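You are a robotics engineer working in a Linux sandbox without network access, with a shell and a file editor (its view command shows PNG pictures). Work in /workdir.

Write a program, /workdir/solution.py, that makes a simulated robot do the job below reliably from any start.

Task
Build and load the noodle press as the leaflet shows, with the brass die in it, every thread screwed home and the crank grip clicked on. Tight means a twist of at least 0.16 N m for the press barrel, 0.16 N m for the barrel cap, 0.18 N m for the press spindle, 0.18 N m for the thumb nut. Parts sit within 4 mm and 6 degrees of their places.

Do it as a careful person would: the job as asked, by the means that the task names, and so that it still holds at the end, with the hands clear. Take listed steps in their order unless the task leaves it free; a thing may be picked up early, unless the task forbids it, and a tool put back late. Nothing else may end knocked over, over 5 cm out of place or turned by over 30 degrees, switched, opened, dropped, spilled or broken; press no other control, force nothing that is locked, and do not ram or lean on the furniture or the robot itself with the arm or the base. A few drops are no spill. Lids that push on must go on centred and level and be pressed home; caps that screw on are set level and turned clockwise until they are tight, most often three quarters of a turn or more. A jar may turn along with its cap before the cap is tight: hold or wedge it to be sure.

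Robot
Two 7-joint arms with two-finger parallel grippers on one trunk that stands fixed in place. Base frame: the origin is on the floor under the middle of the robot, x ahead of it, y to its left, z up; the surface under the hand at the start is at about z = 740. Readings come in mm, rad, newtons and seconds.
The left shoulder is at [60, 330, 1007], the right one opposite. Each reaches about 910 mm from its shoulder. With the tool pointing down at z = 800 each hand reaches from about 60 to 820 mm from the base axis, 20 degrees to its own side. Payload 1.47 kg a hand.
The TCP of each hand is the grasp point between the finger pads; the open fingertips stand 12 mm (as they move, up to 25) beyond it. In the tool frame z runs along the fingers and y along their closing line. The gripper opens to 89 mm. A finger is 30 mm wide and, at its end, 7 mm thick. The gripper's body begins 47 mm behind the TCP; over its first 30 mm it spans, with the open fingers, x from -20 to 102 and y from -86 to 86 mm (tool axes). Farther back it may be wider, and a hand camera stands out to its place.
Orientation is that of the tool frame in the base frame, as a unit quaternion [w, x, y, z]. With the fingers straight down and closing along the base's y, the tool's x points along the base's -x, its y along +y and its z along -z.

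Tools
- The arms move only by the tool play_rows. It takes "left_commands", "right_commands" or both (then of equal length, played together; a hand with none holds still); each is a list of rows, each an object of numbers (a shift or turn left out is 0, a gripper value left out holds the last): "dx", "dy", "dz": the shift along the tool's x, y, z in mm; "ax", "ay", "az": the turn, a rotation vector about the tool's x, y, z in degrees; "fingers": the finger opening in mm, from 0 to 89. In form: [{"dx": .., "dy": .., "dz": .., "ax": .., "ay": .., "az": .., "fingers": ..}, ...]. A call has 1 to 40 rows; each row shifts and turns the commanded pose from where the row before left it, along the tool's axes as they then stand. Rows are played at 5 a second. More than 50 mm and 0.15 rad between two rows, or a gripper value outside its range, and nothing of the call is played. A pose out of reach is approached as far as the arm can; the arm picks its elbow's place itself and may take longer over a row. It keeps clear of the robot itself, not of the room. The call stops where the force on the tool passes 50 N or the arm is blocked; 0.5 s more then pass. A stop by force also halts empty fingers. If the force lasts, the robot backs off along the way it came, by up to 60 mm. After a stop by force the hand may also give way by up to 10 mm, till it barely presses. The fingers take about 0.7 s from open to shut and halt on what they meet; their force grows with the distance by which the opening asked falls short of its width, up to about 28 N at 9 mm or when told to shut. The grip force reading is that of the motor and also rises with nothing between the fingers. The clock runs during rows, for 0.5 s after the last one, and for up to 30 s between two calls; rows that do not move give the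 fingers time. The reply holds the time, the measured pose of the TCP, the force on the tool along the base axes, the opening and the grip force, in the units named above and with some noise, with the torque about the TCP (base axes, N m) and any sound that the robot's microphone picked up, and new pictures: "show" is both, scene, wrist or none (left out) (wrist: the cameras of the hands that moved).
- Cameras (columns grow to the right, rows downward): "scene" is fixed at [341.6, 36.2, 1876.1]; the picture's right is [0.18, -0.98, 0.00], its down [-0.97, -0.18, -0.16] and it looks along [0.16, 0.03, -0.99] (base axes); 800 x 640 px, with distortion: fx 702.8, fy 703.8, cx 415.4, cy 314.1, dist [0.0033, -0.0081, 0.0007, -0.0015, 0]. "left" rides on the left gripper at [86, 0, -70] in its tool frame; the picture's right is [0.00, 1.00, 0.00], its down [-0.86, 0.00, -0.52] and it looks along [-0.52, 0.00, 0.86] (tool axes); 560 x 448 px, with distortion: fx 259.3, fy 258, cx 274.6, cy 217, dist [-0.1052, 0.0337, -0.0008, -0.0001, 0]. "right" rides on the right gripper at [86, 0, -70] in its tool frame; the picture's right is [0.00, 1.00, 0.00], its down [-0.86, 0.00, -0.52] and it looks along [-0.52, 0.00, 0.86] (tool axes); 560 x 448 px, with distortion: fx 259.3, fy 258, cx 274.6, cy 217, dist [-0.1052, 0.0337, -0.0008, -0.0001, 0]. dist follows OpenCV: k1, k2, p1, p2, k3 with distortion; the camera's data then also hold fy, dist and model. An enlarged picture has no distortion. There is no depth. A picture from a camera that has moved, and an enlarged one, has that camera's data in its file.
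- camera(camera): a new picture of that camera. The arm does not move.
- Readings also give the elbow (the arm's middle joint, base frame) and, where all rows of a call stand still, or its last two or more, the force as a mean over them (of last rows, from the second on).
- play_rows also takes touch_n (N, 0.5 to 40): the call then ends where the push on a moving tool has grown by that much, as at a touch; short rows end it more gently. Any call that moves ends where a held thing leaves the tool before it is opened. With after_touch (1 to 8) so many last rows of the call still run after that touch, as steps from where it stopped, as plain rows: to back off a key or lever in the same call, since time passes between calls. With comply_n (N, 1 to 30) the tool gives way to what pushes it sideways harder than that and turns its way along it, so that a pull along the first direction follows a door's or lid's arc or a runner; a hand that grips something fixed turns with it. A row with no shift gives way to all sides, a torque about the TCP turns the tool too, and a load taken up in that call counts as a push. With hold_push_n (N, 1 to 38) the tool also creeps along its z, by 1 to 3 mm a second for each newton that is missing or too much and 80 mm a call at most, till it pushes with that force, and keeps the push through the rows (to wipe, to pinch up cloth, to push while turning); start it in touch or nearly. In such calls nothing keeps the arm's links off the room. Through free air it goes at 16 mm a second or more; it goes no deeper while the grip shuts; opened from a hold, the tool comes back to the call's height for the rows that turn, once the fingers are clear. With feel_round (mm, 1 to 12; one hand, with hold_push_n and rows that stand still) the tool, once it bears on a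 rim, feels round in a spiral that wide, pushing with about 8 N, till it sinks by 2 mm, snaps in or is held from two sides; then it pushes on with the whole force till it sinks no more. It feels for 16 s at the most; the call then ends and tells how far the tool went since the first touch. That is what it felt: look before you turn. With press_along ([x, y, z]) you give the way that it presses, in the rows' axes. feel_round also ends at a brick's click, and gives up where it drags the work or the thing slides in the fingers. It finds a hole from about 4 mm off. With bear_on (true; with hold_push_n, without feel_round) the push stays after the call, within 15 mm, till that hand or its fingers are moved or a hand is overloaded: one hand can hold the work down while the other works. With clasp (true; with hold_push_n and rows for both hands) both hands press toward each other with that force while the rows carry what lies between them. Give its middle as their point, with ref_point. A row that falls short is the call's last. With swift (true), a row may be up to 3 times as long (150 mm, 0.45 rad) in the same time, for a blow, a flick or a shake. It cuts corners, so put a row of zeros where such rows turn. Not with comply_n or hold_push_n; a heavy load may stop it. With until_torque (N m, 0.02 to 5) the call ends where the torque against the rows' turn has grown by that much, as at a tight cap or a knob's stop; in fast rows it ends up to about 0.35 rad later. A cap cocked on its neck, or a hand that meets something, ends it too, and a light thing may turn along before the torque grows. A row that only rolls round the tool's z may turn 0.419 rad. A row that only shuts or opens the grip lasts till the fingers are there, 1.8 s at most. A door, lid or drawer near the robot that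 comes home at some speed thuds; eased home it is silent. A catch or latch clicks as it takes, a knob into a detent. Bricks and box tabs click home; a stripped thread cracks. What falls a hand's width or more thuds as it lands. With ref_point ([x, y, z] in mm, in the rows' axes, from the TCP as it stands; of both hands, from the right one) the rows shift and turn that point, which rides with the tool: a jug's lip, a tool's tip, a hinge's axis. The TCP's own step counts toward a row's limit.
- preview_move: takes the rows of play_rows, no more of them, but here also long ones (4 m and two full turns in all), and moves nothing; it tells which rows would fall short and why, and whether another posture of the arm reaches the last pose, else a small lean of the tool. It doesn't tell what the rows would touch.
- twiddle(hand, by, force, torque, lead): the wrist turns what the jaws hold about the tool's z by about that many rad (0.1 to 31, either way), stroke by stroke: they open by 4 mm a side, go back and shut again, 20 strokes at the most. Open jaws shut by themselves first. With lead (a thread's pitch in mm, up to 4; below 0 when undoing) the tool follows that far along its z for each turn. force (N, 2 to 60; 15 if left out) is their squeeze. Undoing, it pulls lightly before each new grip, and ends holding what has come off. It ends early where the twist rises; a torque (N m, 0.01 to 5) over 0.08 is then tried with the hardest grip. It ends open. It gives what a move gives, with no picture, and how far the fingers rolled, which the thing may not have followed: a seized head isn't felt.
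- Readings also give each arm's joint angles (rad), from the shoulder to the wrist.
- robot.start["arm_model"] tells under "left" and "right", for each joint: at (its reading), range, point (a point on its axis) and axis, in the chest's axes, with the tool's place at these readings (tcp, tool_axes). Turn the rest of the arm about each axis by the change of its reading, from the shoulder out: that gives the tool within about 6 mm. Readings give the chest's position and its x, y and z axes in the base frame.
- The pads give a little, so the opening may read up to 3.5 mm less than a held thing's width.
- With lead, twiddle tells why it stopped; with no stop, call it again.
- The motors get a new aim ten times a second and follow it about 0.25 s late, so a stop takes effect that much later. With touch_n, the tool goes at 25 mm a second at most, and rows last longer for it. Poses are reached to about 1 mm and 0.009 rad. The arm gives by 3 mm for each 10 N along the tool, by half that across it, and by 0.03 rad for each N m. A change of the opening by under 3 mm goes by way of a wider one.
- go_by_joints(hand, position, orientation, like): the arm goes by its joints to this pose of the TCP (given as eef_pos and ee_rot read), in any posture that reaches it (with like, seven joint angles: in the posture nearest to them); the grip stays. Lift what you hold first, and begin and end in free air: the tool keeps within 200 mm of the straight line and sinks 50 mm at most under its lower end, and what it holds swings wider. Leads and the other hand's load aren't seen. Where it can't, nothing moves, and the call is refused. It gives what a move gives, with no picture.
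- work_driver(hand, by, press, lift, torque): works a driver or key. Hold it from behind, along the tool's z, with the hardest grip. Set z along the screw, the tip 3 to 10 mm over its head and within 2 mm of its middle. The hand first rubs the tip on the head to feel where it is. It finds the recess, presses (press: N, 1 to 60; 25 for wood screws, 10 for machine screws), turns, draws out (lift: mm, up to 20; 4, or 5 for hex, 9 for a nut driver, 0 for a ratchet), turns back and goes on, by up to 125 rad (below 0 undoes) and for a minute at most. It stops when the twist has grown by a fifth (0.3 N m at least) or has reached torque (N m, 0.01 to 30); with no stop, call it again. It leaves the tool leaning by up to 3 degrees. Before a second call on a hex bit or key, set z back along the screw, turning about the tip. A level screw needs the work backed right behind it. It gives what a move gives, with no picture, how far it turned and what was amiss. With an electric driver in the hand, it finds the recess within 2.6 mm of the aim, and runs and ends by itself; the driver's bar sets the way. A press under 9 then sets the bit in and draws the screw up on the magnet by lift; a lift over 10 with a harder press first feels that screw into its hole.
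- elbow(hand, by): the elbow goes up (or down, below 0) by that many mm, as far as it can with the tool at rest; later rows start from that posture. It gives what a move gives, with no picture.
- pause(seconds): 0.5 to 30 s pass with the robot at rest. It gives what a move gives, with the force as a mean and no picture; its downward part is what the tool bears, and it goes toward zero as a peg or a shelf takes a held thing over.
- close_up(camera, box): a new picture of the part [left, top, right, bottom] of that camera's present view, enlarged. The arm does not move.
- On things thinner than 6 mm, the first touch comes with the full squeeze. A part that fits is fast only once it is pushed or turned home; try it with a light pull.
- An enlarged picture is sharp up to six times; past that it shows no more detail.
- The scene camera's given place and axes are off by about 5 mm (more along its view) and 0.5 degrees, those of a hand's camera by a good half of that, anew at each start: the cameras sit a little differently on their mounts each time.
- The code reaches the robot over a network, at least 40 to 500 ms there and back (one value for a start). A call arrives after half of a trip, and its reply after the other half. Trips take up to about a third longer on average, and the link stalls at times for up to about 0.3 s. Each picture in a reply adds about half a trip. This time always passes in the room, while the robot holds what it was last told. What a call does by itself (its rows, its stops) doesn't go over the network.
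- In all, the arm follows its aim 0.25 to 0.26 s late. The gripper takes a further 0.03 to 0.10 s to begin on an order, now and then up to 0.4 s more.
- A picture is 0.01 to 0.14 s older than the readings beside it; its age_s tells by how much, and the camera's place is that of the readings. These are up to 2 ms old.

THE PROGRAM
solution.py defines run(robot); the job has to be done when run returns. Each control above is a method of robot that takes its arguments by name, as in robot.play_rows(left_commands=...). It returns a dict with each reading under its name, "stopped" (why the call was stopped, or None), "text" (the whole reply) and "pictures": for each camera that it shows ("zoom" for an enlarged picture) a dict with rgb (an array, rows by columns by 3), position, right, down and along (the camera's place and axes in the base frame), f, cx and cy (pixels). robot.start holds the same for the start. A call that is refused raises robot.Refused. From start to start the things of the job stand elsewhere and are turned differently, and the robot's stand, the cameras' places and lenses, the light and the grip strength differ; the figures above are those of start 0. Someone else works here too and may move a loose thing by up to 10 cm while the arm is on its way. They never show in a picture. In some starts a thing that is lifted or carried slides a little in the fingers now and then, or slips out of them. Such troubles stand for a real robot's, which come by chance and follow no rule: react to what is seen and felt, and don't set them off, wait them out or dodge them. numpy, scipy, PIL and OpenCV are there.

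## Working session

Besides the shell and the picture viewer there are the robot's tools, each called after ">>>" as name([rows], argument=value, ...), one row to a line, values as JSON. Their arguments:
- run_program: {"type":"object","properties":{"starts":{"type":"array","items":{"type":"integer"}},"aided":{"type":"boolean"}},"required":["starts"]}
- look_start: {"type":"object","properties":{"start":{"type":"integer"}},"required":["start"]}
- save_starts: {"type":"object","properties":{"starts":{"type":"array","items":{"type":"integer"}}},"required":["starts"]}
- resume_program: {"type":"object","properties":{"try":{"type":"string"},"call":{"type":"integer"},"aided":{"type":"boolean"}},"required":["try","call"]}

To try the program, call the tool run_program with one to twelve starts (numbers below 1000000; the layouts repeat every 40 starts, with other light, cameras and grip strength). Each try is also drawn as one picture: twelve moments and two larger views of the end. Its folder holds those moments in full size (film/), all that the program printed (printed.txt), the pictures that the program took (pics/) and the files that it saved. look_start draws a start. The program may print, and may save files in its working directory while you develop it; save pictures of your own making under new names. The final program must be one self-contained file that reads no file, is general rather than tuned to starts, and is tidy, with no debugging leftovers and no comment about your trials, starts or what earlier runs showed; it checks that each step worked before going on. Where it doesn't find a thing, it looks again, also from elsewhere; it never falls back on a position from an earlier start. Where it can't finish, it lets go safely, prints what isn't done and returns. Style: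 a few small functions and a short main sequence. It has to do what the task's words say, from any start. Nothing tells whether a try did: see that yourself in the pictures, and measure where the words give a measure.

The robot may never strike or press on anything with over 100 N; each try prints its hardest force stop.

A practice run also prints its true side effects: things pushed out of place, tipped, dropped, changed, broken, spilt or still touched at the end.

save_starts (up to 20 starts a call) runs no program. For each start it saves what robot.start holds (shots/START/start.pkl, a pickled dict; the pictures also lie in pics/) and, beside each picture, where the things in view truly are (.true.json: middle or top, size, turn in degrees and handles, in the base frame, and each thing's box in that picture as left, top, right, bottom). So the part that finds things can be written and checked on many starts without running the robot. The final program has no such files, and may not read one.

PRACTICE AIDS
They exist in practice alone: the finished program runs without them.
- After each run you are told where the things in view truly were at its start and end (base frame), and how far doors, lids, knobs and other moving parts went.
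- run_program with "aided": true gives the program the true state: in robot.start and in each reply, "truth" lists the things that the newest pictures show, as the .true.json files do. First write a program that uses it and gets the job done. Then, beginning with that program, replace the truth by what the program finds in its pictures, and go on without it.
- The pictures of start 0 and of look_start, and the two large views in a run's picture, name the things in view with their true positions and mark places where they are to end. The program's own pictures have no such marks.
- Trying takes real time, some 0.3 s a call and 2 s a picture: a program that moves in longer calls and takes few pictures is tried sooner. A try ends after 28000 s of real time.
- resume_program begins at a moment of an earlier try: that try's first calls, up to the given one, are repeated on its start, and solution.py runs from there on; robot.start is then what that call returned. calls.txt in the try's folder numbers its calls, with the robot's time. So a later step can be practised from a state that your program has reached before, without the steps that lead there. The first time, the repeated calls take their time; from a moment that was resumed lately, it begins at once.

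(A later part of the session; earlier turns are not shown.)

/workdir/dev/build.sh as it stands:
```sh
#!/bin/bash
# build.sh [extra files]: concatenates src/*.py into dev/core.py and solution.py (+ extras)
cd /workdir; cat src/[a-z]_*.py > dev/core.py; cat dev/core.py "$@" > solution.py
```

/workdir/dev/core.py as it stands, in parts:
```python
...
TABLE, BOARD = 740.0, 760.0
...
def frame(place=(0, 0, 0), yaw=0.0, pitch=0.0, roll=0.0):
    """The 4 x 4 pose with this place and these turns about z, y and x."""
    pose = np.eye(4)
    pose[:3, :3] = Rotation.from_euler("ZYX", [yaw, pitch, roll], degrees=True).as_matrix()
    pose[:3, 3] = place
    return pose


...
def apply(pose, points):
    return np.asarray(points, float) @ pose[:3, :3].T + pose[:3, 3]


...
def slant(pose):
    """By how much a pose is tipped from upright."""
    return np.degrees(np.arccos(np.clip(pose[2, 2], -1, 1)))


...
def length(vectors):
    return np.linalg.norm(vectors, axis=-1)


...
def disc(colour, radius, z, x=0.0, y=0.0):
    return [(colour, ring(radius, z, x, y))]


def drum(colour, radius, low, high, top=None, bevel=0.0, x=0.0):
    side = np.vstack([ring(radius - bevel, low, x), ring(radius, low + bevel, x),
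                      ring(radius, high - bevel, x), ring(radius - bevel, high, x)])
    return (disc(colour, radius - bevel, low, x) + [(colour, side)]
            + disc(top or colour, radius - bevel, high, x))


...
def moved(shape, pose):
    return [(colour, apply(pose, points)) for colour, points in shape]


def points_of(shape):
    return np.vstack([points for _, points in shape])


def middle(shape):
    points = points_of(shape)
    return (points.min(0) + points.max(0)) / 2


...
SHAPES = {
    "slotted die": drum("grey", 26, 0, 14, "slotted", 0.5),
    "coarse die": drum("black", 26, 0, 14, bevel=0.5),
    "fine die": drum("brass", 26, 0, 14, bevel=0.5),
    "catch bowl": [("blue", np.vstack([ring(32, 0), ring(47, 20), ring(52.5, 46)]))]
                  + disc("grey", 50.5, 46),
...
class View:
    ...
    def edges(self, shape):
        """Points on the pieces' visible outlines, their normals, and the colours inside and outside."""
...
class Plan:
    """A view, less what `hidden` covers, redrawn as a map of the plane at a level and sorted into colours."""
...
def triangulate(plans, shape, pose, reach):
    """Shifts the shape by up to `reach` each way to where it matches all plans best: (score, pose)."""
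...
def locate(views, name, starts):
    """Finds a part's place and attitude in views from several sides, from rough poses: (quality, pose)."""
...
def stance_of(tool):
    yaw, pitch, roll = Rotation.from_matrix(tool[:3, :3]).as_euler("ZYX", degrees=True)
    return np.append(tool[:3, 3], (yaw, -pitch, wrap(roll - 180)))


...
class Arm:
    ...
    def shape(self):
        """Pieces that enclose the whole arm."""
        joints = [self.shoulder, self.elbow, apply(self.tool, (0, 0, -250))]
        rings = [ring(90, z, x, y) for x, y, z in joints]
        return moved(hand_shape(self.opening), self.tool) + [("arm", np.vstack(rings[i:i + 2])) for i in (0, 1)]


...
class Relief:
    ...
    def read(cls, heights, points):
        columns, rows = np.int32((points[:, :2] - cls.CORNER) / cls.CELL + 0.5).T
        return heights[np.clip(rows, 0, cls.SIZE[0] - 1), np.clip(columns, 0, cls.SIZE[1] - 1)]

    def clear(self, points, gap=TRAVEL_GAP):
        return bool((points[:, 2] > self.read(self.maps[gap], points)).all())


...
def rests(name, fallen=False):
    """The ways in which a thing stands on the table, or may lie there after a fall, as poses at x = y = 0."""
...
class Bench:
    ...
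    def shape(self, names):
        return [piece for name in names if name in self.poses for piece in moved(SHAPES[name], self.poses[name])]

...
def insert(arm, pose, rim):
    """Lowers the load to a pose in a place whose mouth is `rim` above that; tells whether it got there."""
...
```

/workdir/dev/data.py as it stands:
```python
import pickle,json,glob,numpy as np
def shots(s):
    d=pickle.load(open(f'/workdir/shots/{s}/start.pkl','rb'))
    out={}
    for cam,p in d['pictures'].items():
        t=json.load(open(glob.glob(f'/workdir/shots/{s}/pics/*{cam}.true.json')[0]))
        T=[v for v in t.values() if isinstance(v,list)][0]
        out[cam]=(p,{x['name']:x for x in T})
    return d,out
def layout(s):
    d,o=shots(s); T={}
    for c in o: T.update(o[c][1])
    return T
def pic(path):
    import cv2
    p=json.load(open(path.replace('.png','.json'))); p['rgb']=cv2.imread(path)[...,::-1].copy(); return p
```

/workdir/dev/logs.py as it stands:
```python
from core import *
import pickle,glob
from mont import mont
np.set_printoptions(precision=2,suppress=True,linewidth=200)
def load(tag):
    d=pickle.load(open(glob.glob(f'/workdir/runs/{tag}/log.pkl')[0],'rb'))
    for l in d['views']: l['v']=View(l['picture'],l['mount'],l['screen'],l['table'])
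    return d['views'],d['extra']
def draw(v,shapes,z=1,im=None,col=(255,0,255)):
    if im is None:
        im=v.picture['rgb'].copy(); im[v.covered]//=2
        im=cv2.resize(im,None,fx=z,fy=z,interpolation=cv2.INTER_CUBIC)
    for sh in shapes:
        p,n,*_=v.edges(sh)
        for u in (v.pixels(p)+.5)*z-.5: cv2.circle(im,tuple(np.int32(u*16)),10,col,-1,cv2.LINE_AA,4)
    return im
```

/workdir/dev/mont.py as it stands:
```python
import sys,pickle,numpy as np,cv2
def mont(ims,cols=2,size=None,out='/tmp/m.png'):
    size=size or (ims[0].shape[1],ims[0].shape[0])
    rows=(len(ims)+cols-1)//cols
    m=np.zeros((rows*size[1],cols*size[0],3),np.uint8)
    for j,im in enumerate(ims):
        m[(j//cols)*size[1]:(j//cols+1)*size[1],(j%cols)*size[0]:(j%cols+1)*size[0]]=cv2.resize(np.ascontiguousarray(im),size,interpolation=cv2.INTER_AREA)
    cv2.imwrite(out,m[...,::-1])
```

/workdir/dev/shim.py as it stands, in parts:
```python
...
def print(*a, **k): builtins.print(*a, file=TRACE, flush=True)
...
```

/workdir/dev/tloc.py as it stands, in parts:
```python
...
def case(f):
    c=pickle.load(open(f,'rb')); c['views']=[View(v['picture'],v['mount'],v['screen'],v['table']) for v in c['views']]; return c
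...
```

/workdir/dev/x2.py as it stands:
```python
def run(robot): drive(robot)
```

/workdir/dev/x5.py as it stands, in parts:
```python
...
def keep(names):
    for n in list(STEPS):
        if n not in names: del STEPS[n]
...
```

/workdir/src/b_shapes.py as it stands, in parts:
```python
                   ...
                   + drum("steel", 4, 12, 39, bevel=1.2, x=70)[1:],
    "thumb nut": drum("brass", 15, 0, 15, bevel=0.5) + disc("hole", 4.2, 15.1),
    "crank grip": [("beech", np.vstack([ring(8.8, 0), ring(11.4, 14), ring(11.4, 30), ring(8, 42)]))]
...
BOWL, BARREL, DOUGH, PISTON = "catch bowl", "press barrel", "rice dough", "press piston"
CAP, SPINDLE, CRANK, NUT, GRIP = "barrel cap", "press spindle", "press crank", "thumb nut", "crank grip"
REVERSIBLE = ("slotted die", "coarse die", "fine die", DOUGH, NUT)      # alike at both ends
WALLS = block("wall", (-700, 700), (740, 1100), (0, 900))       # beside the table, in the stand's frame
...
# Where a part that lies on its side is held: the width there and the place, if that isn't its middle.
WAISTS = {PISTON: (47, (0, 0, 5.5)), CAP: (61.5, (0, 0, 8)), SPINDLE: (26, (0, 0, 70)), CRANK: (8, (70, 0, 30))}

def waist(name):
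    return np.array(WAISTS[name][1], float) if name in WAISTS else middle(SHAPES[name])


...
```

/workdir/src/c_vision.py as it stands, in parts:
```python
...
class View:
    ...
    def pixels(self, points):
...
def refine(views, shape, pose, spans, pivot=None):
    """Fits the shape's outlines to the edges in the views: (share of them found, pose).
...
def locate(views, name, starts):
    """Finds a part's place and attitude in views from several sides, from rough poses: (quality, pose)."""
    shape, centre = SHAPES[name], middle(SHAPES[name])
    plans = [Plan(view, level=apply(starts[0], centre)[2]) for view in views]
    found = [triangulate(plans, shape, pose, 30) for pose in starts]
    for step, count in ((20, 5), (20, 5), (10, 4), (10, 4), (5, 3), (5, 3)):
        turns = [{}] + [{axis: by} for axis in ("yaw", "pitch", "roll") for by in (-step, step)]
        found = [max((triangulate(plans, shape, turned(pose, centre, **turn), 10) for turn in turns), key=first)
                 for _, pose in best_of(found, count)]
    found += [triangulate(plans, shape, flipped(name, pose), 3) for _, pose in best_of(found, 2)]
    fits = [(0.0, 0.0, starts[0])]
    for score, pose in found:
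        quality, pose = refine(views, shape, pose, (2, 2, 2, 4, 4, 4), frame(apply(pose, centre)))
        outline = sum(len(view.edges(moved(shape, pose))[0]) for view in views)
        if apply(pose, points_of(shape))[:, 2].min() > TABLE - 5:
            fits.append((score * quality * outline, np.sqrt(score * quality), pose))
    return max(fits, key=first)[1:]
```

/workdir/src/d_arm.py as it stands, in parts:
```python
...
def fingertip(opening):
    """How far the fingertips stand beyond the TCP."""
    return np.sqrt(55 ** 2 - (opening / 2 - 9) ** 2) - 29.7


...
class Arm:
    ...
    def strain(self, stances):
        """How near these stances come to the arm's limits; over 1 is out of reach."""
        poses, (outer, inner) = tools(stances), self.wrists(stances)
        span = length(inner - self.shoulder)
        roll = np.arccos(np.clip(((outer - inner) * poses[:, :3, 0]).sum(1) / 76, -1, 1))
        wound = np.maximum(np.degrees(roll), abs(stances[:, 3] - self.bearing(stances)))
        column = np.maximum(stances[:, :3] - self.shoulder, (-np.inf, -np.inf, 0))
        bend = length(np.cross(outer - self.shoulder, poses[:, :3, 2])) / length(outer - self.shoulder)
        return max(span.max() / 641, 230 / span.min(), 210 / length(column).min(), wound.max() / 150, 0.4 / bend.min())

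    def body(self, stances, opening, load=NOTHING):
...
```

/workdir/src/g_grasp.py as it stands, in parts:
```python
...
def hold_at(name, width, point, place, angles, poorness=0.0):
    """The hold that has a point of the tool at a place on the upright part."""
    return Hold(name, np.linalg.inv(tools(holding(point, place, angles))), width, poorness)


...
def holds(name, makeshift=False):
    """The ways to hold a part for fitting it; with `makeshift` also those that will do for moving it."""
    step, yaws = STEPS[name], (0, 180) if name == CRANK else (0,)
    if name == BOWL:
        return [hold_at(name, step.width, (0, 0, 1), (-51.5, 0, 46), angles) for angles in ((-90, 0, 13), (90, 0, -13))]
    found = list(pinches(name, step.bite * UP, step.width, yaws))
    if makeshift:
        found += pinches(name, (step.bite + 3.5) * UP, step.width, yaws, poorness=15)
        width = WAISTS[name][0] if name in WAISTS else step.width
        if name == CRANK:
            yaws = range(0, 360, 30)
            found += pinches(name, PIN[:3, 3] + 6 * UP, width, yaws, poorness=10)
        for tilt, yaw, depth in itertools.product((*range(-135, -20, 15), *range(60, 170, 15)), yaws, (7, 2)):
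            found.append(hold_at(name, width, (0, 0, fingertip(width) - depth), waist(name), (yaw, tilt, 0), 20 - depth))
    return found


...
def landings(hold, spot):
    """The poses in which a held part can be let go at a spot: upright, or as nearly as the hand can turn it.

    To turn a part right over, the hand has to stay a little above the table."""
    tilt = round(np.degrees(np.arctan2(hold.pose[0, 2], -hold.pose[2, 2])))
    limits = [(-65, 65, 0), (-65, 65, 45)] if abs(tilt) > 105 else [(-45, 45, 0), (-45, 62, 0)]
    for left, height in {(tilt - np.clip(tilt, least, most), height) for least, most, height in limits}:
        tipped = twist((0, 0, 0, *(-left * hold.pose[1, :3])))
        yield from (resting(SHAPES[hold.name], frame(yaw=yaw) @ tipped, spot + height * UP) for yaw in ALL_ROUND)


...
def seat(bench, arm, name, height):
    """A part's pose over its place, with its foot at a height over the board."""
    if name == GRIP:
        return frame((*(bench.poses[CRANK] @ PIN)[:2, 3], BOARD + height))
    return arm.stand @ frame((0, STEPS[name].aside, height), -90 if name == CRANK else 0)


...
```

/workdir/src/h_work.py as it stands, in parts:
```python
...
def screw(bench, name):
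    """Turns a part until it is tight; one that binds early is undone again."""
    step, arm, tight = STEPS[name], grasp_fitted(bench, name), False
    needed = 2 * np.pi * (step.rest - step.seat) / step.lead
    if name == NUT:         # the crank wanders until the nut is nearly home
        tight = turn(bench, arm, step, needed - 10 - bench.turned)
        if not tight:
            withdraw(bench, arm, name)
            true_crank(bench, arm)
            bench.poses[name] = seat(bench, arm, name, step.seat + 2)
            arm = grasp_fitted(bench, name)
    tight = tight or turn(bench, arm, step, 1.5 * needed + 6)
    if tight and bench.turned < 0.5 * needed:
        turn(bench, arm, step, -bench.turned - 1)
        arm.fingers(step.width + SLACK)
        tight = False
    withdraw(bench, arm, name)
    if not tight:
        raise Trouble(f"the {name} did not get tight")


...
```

View /tmp/m.png

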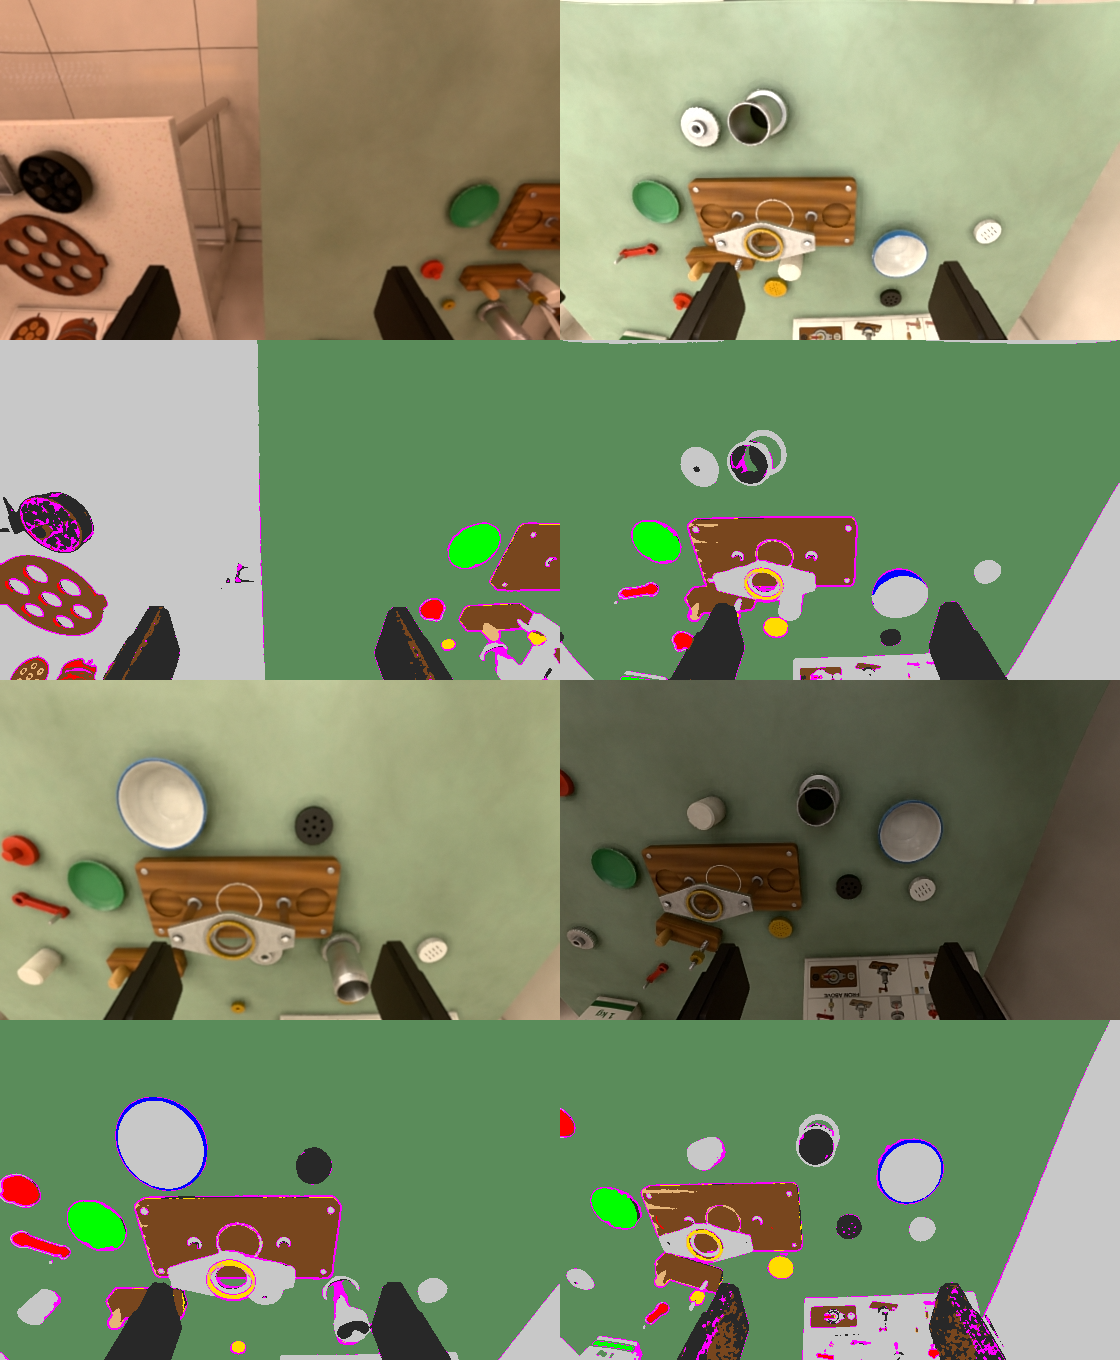

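```bash
cd /workdir; sed -n '/^LIES press barrel/,/^recover/p' runs/031_start44/trace.txt | cut -c1-220 | head; echo; grep -B8 -A2 "^!!.*out of reach" runs/031_start48/trace.txt runs/031_start49/trace.txt -h | cut -c1-330; echo; grep -B5 "^!!.*met something" runs/031_start48/trace.txt | cut -c1-250; cat dev/vloc.py
```

```text
LIES press barrel T[345, -142, 772] yaw-171 tilt95 z[731, 812] thinks [ 345. -143.  772.] 95.0
take t220 r526 #87 press barrel
 see#21 t278 take press barrel q0.28 mid[ 348.8 -142.4  771.7] yaw-15 change[ 4.  -0.  -0.3] T[345, -142, 772] yaw-171 tilt95 z[731, 812]
!! the press barrel is not where it was
Trying again, because the press barrel is not where it was.
recover t278 r591 #99

   [102 t271] play_ro touch_n=4 [299.4, -230.0, 777.4] F [-0.7, -0.1, -0.1] 44.5 stopped in row 17 (left hand): TOUCH; the commanded pose now lies on the row's line, as far along as t
look_for t276 r619 #106 rice dough
 locate#25 t313 rice dough q0.60 from[ 309. -244.  769.] mid[ 309.5 -241.4  768.8] slant179 (29s) T[310, -241, 769] yaw-41 tilt180 z[740, 798]
RESULT rice dough T[310, -241, 769] yaw-41 tilt180 z[740, 798] thinks [ 310. -241.  769.] 0.0
take t334 r730 #123 press crank
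 see#27 t380 take press crank q0.55 mid[ 379.3 -147.8  759.5] yaw150 change[0.7 0.2 0.2] T[380, -147, 759] yaw150 tilt0 z[740, 779]
  took right [ 409. -165.  823.  -30.    0.    0.] 22.3 J [ 0.2 -0.   0.3  2.5  0.   0.6  1. ]
   [147 t400] play_ro [362.5, 234.7, 904.2] F [-0.5, -0.6, -1.3] 22.3 right hand out of reach, approached as far as the arm can: row 12 (row 12: the arm would meet the other arm; short by 35.0 mm and 0.087 rad)
!! the right arm was stopped: out of reach
Trying again, because the right arm was stopped: out of reach.
recover t401 r885 #148
--
set_down t595 r1285 #217 left [ 264. -363.  812. -121.   61.   -1.]
look_for t613 r1307 #225 barrel cap
 locate#44 t659 barrel cap q0.67 from[387. 230. 754.] mid[387.4 230.1 754. ] slant0 (23s) T[388, 230, 754] yaw10 tilt0 z[740, 768]
RESULT barrel cap T[388, 230, 754] yaw10 tilt0 z[740, 768] thinks [387. 230. 754.] 0.0
take t678 r1430 #242 press barrel
 see#46 t698 take press barrel q0.52 mid[511.6 297.8 792.5] yaw0 change[ 0.6 -0.1] T[511, 298, 792] yaw-11 tilt0 z[740, 845]
  took left [512. 298. 886.  -0.   0.   0.] 53.9 J [ 0.1  0.   0.   2.2 -0.   0.9  0.1]
   [260 t714] play_ro [343.8, -252.1, 889.7] F [-0.4, 0.0, -2.9] 53.9 left hand out of reach, approached as far as the arm can: row 17 (row 17: the arm would meet the other arm; short by 5.0 mm and 0.0 rad)
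!! the left arm was stopped: out of reach
Trying again, because the left arm was stopped: out of reach.
recover t716 r1482 #261

 locate#39 t606 press crank q0.52 from[ 360. -298.  750.] mid[ 359.1 -296.6  751. ] slant91 (16s) T[380, -147, 759] yaw150 tilt0 z[740, 779]
LIES press crank T[380, -147, 759] yaw150 tilt0 z[740, 779] thinks [ 359. -297.  751.] 91.0
take t606 r1336 #218 press crank
 see#41 t643 take press crank q0.50 mid[ 359.4 -297.   751. ] yaw-97 change[ 0.5 -0.3 -0.3] T[380, -147, 759] yaw150 tilt0 z[740, 779]
   [230 t652] play_ro touch_n=5 [371.9, -337.1, 783.7] F [-1.1, 0.4, 0.0] 19.5 stopped in row 19 (right hand): TOUCH; the commanded pose now lies on the row's line, as far along as 
!! the fingers met something beside the press crank
import sys
from logs import *
ims=[]
for a in sys.argv[1:]:
    tag,i=a.split(':'); L,_=load(tag); name,idx,st,q,found=L[int(i)]['locate']
    for j in idx:
        v=L[j]['v']; im=draw(v,[moved(SHAPES[name],found)])
        ims.append(im)
cv2.imwrite('/tmp/v.png',np.vstack([np.hstack([cv2.resize(im,(500,400)) for im in ims[k:k+3]]) for k in range(0,len(ims),3)])[...,::-1])
```

```bash
cd /workdir/dev; export OMP_NUM_THREADS=1; python vloc.py 031_start44:43 031_start56:26; python - <<'EOF'
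from logs import *
L,_=load('031_start44'); name,idx,st,q,found=L[43]['locate']
for j in idx: print(L[j]['arms'][0][0],stance_of(L[j]['arms'][0][1]).round(),L[j]['picture']['f'])
L,_=load('031_start56'); cv2.imwrite('/tmp/s.png',[l for l in L if l['picture']['rgb'].shape[1]==800][-1]['picture']['rgb'][...,::-1])
EOF
```

```text
left [369. 530. 899. -68.  -0.  -0.] 933.9
left [381. 576. 898.  37.   0.  -0.] 934.6
left [334. 576. 898. 142.  -0.  -0.] 934.6
```

View /tmp/v.png

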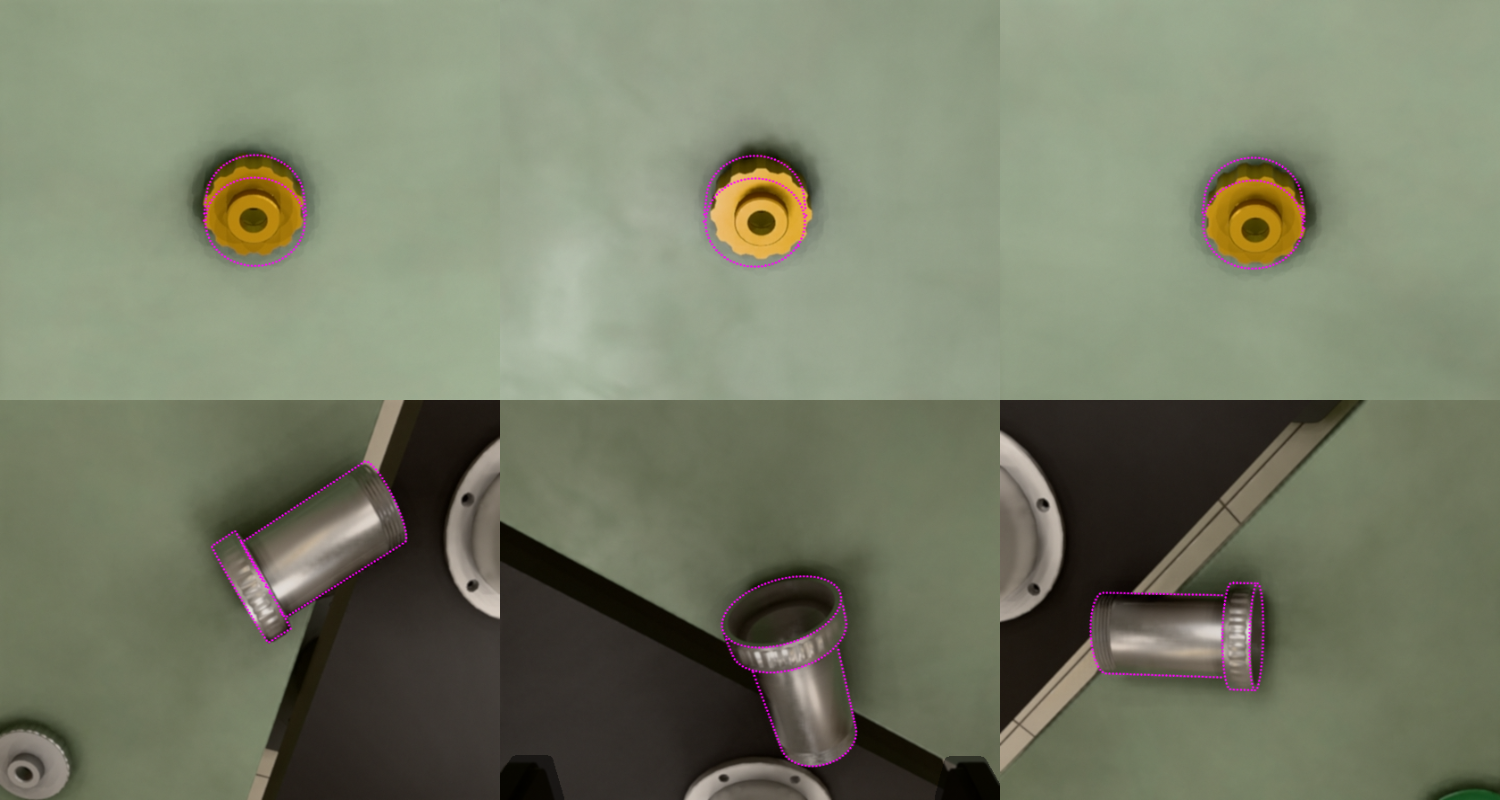

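View /tmp/s.png

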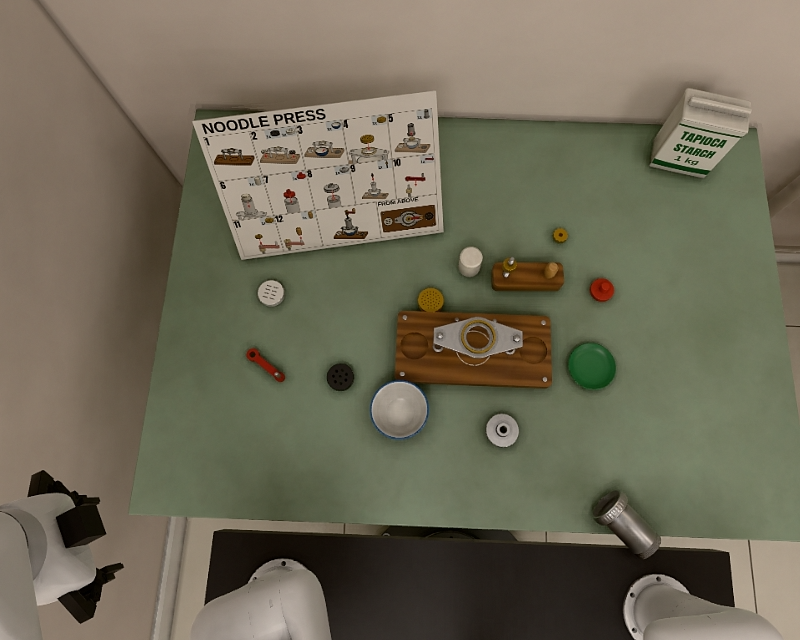

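```bash
cd /workdir/dev; export OMP_NUM_THREADS=1; cat > /tmp/a.py <<'EOF'
import sys,os; sys.path.insert(0,'/workdir/dev')
from logs import *
L,_=load('031_start44'); name,idx,st,q,found=L[43]['locate']; views=[L[j]['v'] for j in idx]
out=[]
for r,h,R in itertools.product((7,7.5,8,8.5),(4,5,6),(14.5,15)):
    sh=disc("hole",4.2,-0.1)+drum("brass",r,0,h)[:2]+drum("brass",R,h,15,bevel=.5)+disc("hole",4.2,15.1)
    P=frame((358.5,556.5,755),roll=180)
    q,P=refine(views,sh,P,(2,2,1,0,0,0)); out.append((q,r,h,R,P[:3,3],sh,P))
out.sort(key=first,reverse=True)
for o in out[:6]: print(o[:5])
ims=[]
for v in views:
    im=draw(v,[moved(out[0][5],out[0][6])],z=3); c=np.int32(v.pixels(np.array([358.5,556.5,748]))*3); ims.append(im[c[1]-220:c[1]+220,c[0]-220:c[0]+220])
mont(ims,3)
EOF
python /tmp/a.py
```

```text
(np.float64(0.4821949054846634), 7.5, 5, 15, array([359.06, 556.66, 755.22]))
(np.float64(0.4702068866331244), 7.5, 6, 15, array([359.09, 556.64, 755.71]))
(np.float64(0.46833973194096484), 8, 5, 15, array([359.12, 556.74, 755.11]))
(np.float64(0.4666569373064577), 8, 4, 15, array([359.15, 556.8 , 754.6 ]))
(np.float64(0.4541557697159394), 8, 4, 14.5, array([359.08, 556.65, 754.76]))
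(np.float64(0.4533900567953588), 7.5, 4, 15, array([359.01, 556.68, 754.77]))
```

View /tmp/m.png

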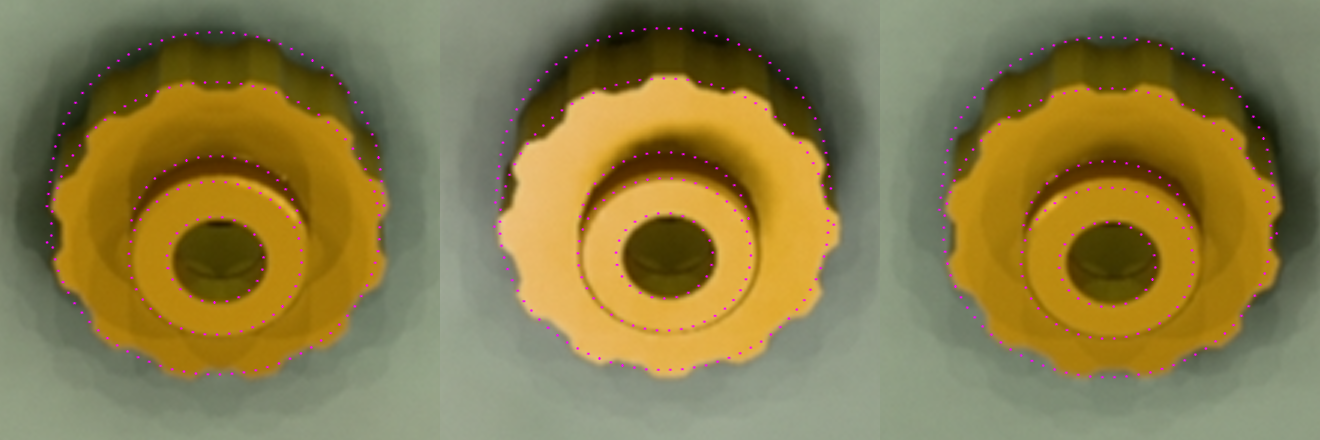

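```bash
cd /workdir; export OMP_NUM_THREADS=1; cat > dev/sub.py <<'EOF'
def sub(path, old, new):
    path='/workdir/src/'+path if '/' not in path else path
    s=open(path).read(); assert s.count(old)==1,(old,s.count(old)); open(path,'w').write(s.replace(old,new))
EOF
cd dev; python - <<'EOF'
from sub import sub
sub('b_shapes.py','''    "thumb nut": drum("brass", 15, 0, 15, bevel=0.5) + disc("hole", 4.2, 15.1),''','''    "thumb nut": drum("brass", 14.7, 5, 15, bevel=0.3) + drum("brass", 7.5, 0, 5)[:2]
                 + disc("hole", 4.2, 15.1) + disc("hole", 4, -0.1),''')
sub('b_shapes.py','''"fine die", DOUGH, NUT)      # alike''','''"fine die", DOUGH)     # alike''')
sub('b_shapes.py','''SPINDLE: (26, (0, 0, 70)), CRANK: (8, (70, 0, 30))}''','''SPINDLE: (26, (0, 0, 70)), CRANK: (8, (70, 0, 30)),
          NUT: (29, (0, 0, 10))}''')
sub('g_grasp.py','''        for tilt, yaw, depth in itertools.product((*range(-135, -20, 15), *range(60, 170, 15)), yaws, (7, 2)):
            found.append(hold_at(name, width, (0, 0, fingertip(width) - depth), waist(name), (yaw, tilt, 0), 20 - depth))
''','''        tilts, bites = (*range(-135, -20, 15), *range(60, 170, 15)), ((0, 7), (0, 2), (12, 3), (-12, 3))
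        for tilt, yaw, (back, depth) in itertools.product(tilts, yaws, bites):
            point = (back, 0, fingertip(width) - depth)
            found.append(hold_at(name, width, point, waist(name), (yaw, tilt, 0), 20 - depth + 4 * abs(back)))
''')
sub('h_work.py','needed - 10 - bench.turned','needed - 4 - bench.turned')
sub('h_work.py','seat(bench, arm, name, step.seat + 2)','seat(bench, arm, name, step.seat + 0.5)')
sub('d_arm.py','''        return max(span.max() / 641, 230 / span.min(), 210 / length(column).min(), wound.max() / 150, 0.4 / bend.min())
''','''        apart = length((np.vstack([stances[:, :3], outer]) - self.shoulder * (1, -1, 1))[:, :2])
        return max(span.max() / 641, 230 / span.min(), 210 / length(column).min(), 250 / apart.min(),
                   wound.max() / 150, 0.4 / bend.min())
''')
sub('d_arm.py','''"""How near these stances come to the arm's limits; over 1 is out of reach."""''','''"""How near these stances come to the arm's limits, or to the other arm; over 1 is out of reach."""''')
EOF
bash build.sh; cat tloc2.py | head -30; ls cases | wc -l; (timeout 500 python tfall.py 0 "[0,2,4]" "[(NUT,180),(NUT,90),(CRANK,100),(CRANK,-100)]" > /tmp/f0 2>&1 &); python cases.py 031 2>&1 | tail -3; cat cases.py
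```

```text
from tloc import *
k,n=map(int,sys.argv[1:3])
for f in sorted(glob.glob('cases/*%s*.pkl'%(sys.argv[3] if len(sys.argv)>3 else '')))[k::n]:
    c=case(f); name=c['name']
    if len(sys.argv)>4 and sys.argv[4] not in name: continue
    centre=middle(SHAPES[name]); place=apply(c['start'],centre)
    q,p=locate(c['views'],name,[c['start']]+[frame(place - apply(rest, centre)) @ rest for rest in rests(name, fallen=True)])
    print(f[6:-4],name,'tilt',c['truth']['tilt'],'near' if length(place-c['truth']['centre'])<40 else 'FAR','OK' if right(c,p) else 'wrong',f'q{q:.2f} was {c["q"]:.2f} slant {slant(p):.0f}',apply(p,centre)-c['truth']['centre'],flush=True)
47
031 list index out of range
"""collects all locate cases with truth into /tmp/cases/*.pkl"""
import sys,os
from logs import *
os.makedirs('cases',exist_ok=True)
for tag in sys.argv[1:]:
    try: L,_=load(tag)
    except Exception as e: print(tag,e); continue
    seen=[]
    for i,l in enumerate(L):
        if 'locate' in l:
            name,idx,st,q,found=l['locate']; t=l['truth'].get(name)
            if not t: continue
            start=apply(st,middle(SHAPES[name])); key=(name,tuple(np.round(start/15)),t['tilt'])
            if key in seen: continue
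            seen.append(key)
            pickle.dump(dict(name=name,views=[{k:L[j][k] for k in('picture','mount','screen','table')} for j in idx],start=st,q=q,found=found,truth=t,poses=l['poses']),open(f'cases/{tag}_{i}.pkl','wb'))
```

```bash
cd /workdir/dev; export OMP_NUM_THREADS=1; python cases.py 031_start{44,58,45,46,49,51,56}; python tloc2.py 0 1 "" nut; cat > /tmp/a.py <<'EOF'
import sys,os; sys.path.insert(0,'/workdir/dev')
from logs import *
for tag in ['029_start%d'%s for s in (43,45,49,54,55,57,59)]+['031_start41','031_start58','031_start44']:
    L,_=load(tag); out=[]
    for l in L:
        if l.get('name')==NUT:
            q,P=refine([l['v']],SHAPES[NUT],l['pose'],l['spans'],l['pivot'])
            out.append(f"{l['by'][-3][:5]} {l['q']:.2f}>{q:.2f} {(P-l['found'])[:3,3].round(1)}")
    print(tag,' | '.join(out))
EOF
python /tmp/a.py; cat /tmp/f0
```

```text
031_start44_39 thumb nut tilt 180 FAR wrong q0.00 was 0.00 slant 90 [ 317.27 -252.21   20.  ]
031_start44_43 thumb nut tilt 180 near OK q0.58 was 0.00 slant 179 [0.02 0.67 0.74]
031_start44_47 thumb nut tilt 180 FAR wrong q0.34 was 0.31 slant 168 [ 358.25 -564.14   80.92]
031_start58_19 thumb nut tilt 0 near wrong q0.42 was 0.45 slant 179 [-0.52 -1.23  5.89]
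029_start43 take 0.44>0.53 [-0.1  0.   0. ] | check 0.37>0.43 [0.  0.  0.5] | is_ho 0.36>0.38 [0.2 0.1 0. ]
029_start45 take 0.44>0.53 [-0.1  0.   0. ] | check 0.38>0.41 [0.  0.  2.1] | is_ho 0.36>0.39 [0.1 0.  0. ]
029_start49 take 0.44>0.54 [0.1 0.2 0. ] | check 0.39>0.48 [0. 0. 0.] | is_ho 0.37>0.40 [0.2 0.2 0. ]
029_start54 take 0.48>0.58 [0.3 0.1 0. ] | check 0.41>0.56 [0. 0. 0.] | is_ho 0.37>0.42 [0.2 0.1 0. ]
029_start55 take 0.29>0.38 [ 0.7 -0.3  0. ] | check 0.35>0.51 [0. 0. 0.] | is_ho 0.35>0.36 [0.1 0.1 0. ]
029_start57 take 0.39>0.44 [ 0.1 -0.   0. ] | check 0.35>0.41 [0.  0.  0.7] | is_ho 0.38>0.42 [ 0.1 -0.1  0. ]
029_start59 take 0.46>0.53 [ 0.3 -0.2  0. ] | check 0.37>0.47 [0.  0.  0.1] | is_ho 0.37>0.41 [ 0.2 -0.   0. ]
031_start41 take 0.46>0.54 [0.2 0.  0. ] | check 0.39>0.55 [0.  0.  0.1]
031_start58 take 0.41>0.49 [ 0.3 -0.2  0. ]
031_start44 take 0.43>0.53 [ 0.2 -0.1  0. ]
0 thumb nut 180 [ 661. -177.] right pick [-68. -30.   0.] place [ 320. -109.  798.  -30.   65.    0.] slant 85 low 45  19
```

```bash
cd /workdir/dev; export OMP_NUM_THREADS=1; cat > /tmp/a.py <<'EOF'
import sys,os; sys.path.insert(0,'/workdir/dev')
from tloc import *
import core
_r=core.refine; keep=[]
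def refine(views,shape,pose,spans,pivot=None):
    q,p=_r(views,shape,pose,spans,pivot); plans=[Plan(v,level=748) for v in views]
    print(f'q{q:.2f} slant{slant(p):.0f} low{apply(p,points_of(shape))[:,2].min():.1f} outline',sum(len(v.edges(moved(shape,p))[0]) for v in views),'score %.2f'%triangulate(plans,shape,p,1)[0]); keep.append(p); return q,p
core.refine=refine
for f in ('031_start58_19','031_start44_43'):
    c=case(f'cases/{f}.pkl'); name=c['name']; centre=middle(SHAPES[name]); place=apply(c['start'],centre); keep.clear()
    q,p=core.locate(c['views'],name,[c['start']]+[frame(place - apply(rest, centre)) @ rest for rest in rests(name, fallen=True)]); print()
    if '58' in f:
        ims=[]
        for v in c['views']:
            im=draw(v,[moved(SHAPES[name],p)],z=3); k=np.int32(v.pixels(place)*3); ims.append(im[k[1]-220:k[1]+220,k[0]-220:k[0]+220])
        mont(ims,3)
EOF
python /tmp/a.py; cat /tmp/f0
```

```text
q0.42 slant1 low740.2 outline 445 score 0.56
q0.41 slant1 low740.1 outline 445 score 0.57
q0.30 slant29 low737.7 outline 430 score 0.52
q0.39 slant179 low745.2 outline 633 score 0.45
q0.39 slant179 low745.2 outline 637 score 0.44

q0.36 slant14 low734.3 outline 430 score 0.72
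q0.49 slant179 low740.1 outline 618 score 0.70
q0.49 slant179 low740.1 outline 618 score 0.70
q0.48 slant178 low739.7 outline 614 score 0.71
q0.41 slant1 low735.1 outline 436 score 0.71

0 thumb nut 180 [ 661. -177.] right pick [-68. -30.   0.] place [ 320. -109.  798.  -30.   65.    0.] slant 85 low 45  19
0 thumb nut 90 [568. 367.] left pick [-88.  60.   0.] place [ 351. -123.  770.  -15.  -30.    0.] slant 0 low 0  22
0 press crank 100 [ 584. -225.] right pick [58. 55.  0.] place [ 323. -117.  777.   60.  -45.    0.] slant 0 low 0  17
0 press crank -100 [752. 279.] NONE 8
```

View /tmp/m.png

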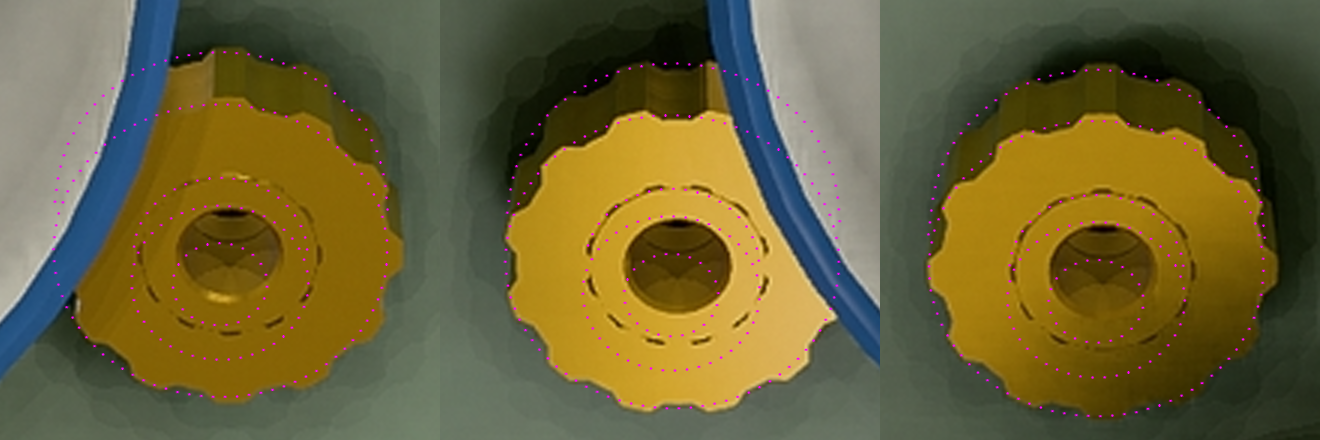

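```bash
cd /workdir/dev; export OMP_NUM_THREADS=1; python - <<'EOF'
from sub import sub
sub('c_vision.py','''        if apply(pose, points_of(shape))[:, 2].min() > TABLE - 5:
            fits.append((score * quality * outline, np.sqrt(score * quality), pose))
''','''        height = apply(pose, points_of(shape))[:, 2].min() - TABLE
        if height > -4:
            fits.append((score * quality * outline * (1 if height < 2.5 else 0.6), np.sqrt(score * quality), pose))
''')
sub('g_grasp.py','''[(-65, 65, 0), (-65, 65, 45)] if abs''','''[(-65, 65, 0), (-65, 65, 10), (-65, 65, 45)] if abs''')
EOF
bash build.sh; cat > /tmp/a.py <<'EOF'
import pickle,glob,numpy as np,re
for f in sorted(glob.glob('/workdir/runs/02[2-9]_*/log.pkl'))+sorted(glob.glob('/workdir/runs/031_*/log.pkl')):
    try: V=pickle.load(open(f,'rb'))['views']
    except Exception as e: continue
    try: tr=open(f.replace('log.pkl','trace.txt')).read()
    except: continue
    takes=[(int(a),b.strip()) for a,b in re.findall(r'^take t(\d+) (?:r\d+ )?#\d+ (.*)$',tr,re.M)]
    first={}; last={}; done=set()
    for l in V:
        for a in l['arms']:
            if a[3]: done.add(a[3][0])
        for n,t in l['truth'].items():
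            if n in done: continue
            c=np.array(t['centre'])
            if n in first and np.linalg.norm(c-first[n])>8:
                prev=[x for x in takes if x[0]<=l['t']]
                mine=[x for x in prev if x[1]==n]
                print(f.split('/')[-2],n,(c-first[n]).astype(int),'seen t%d'%l['t'],'last take:',prev[-1:] ,'TARGET' if mine else 'OTHER'); done.add(n)
            first.setdefault(n,c)
EOF
python /tmp/a.py | grep -v "^$" | awk '{print}' | cut -c1-150 | grep -E "OTHER" ; python /tmp/a.py | grep -c TARGET
```

```text
028_start4 catch bowl [-18  74   0] seen t186 last take: [(186, 'coarse die')] OTHER
031_start41 rice dough [-47  22   0] seen t311 last take: [(303, 'barrel cap')] OTHER
031_start58 catch bowl [  3 -21   0] seen t160 last take: [(97, 'thumb nut')] OTHER
50
```

```bash
cd /workdir/dev; export OMP_NUM_THREADS=1; pkill -f tfall.py; cp /tmp/p0 /tmp/q0; cp /tmp/p1 /tmp/q1; (timeout 570 python tplan.py "range(0,10)" > /tmp/p0 2>&1 &) ; timeout 570 python tplan.py "range(10,20)" > /tmp/p1 2>&1; sleep 5; strip(){ cat $@ | sed -E 's/\] [0-9]+ die/] die/'; }; diff <(strip /tmp/q0 /tmp/q1) <(strip /tmp/p0 /tmp/p1) | cut -c1-400; cat /tmp/p0 /tmp/p1 | wc -l; cat /tmp/f0
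```

```text
1c1
< 0 [515.  50.] die l15/21+24|die l-15/22+25|bowl r0/33+35|die l0/13+14|barr l0/14+15|doug l0/14+16|pist r0/13+15|cap r45/34+34|spin l0/16+17|cran r0/14+24|nut l15/24+22|grip r15/22+25
---
> 0 [515.  50.] die l15/21+24|die l-15/22+25|bowl l0/33+35|die l0/13+14|barr l0/14+15|doug l0/14+16|pist r0/13+15|cap r45/34+34|spin l0/16+17|cran r0/14+24|nut l15/24+22|grip r15/22+25
5,6c5,6
< 4 [515.  50.] die l15/20+24|die l-15/22+25|bowl r0/33+35|die l0/13+14|barr l0/14+15|doug l0/14+16|pist r0/14+15|cap r0/14+16|spin r15/22+23|cran l0/18+21|nut r0/13+19|grip r0/16+18
< 5 [515. -50.] die l15/20+24|die r15/22+24|bowl l0/33+35|die l0/15+14|cran r0/14+14 ->[310.   0.] w8|barr l0/14+15|doug l15/20+22|pist r0/13+15|cap r0/14+16|spin r0/17+17|cran r0/16+21|nut r45/34+34|grip r0/15+17
---
> 4 [515.  50.] die l15/20+24|die l-15/22+25|bowl l0/33+35|die l0/13+14|barr l0/14+15|doug l0/14+16|pist r0/14+15|cap r0/14+16|spin r15/22+23|cran l0/18+21|nut r0/13+19|grip r0/16+18
> 5 [515. -50.] die l15/20+24|die r15/22+24|bowl l0/33+35|die l0/15+14|cran r0/14+14 ->[310.   0.] w8|barr l0/14+15|doug r-15/19+23|pist r0/13+15|cap r0/14+16|spin r0/17+17|cran r0/16+21|nut r45/34+34|grip r0/15+17
10d9
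< 9 [515.   0.] die r0/13+25|die l0/13+25|bowl l0/33+35|die l0/15+15|cran r0/16+14 ->[310.  90.] w8|barr l0/14+15|doug r30/27+28|pist l0/13+15|cap r0/14+16|spin r0/14+18|cran r0/16+23|nut r15/21+23|grip r0/14+17
17,18c16,17
< 16 [515.   0.] die l0/13+27|die l0/13+25|bowl r0/33+35|die l0/17+15|barr r30/27+27|doug l0/18+16|pist r0/14+15|cap r0/14+16|spin r0/16+18|cran r0/16+25|nut r15/20+23|grip r0/14+17
< 17 [515.  50.] die l15/19+24|die l15/19+26|barr l0/14+14 ->[ 280. -180.] w53.5|bowl l0/33+35|die l15/20+20|barr l0/14+15|doug l0/14+16|pist r15/20+21|cap r0/14+16|spin l0/16+17|cran r0/17+24|nut r30/27+29|grip r0/14+18
---
> 16 [515.   0.] die l0/13+27|die l0/13+25|bowl l0/33+35|die l0/17+15|barr r30/27+27|doug l0/18+16|pist r0/14+15|cap r0/14+16|spin r0/16+18|cran r0/16+25|nut r15/20+23|grip r0/14+17
> 17 [515.  50.] die l15/19+24|die l15/19+26|barr l0/14+16 ->[ 280. -180.] w53.5|bowl l0/33+35|die l15/20+20|barr l0/16+15|doug l0/14+16|pist r15/20+21|cap r0/14+16|spin l0/16+17|cran r0/17+24|nut r30/27+29|grip r0/14+18
19
0 thumb nut 180 [ 661. -177.] right pick [-68. -30.   0.] place [ 320. -109.  798.  -30.   65.    0.] slant 85 low 45  19
0 thumb nut 90 [568. 367.] left pick [-88.  60.   0.] place [ 351. -123.  770.  -15.  -30.    0.] slant 0 low 0  22
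0 press crank 100 [ 584. -225.] right pick [58. 55.  0.] place [ 323. -117.  777.   60.  -45.    0.] slant 0 low 0  17
0 press crank -100 [752. 279.] NONE 8
2 thumb nut 180 [713. 166.] left pick [-115.  -30.    0.] place [293. -84. 798. -15.  65.   0.] slant 85 low 45  15
```

```bash
cd /workdir; export OMP_NUM_THREADS=1; echo 'def run(robot): LIMIT[0] = 3600; drive(robot)' > dev/x2.py; bash dev/build.sh dev/shim.py dev/x2.py; cd dev; nohup sh -c 'python tloc2.py 0 1 > /tmp/l0 2>&1; python tfall.py 0 "[0,2,4]" "[(NUT,180),(CAP,180)]" > /tmp/f0 2>&1' >/dev/null 2>&1 &
```

```text
(no output)
```

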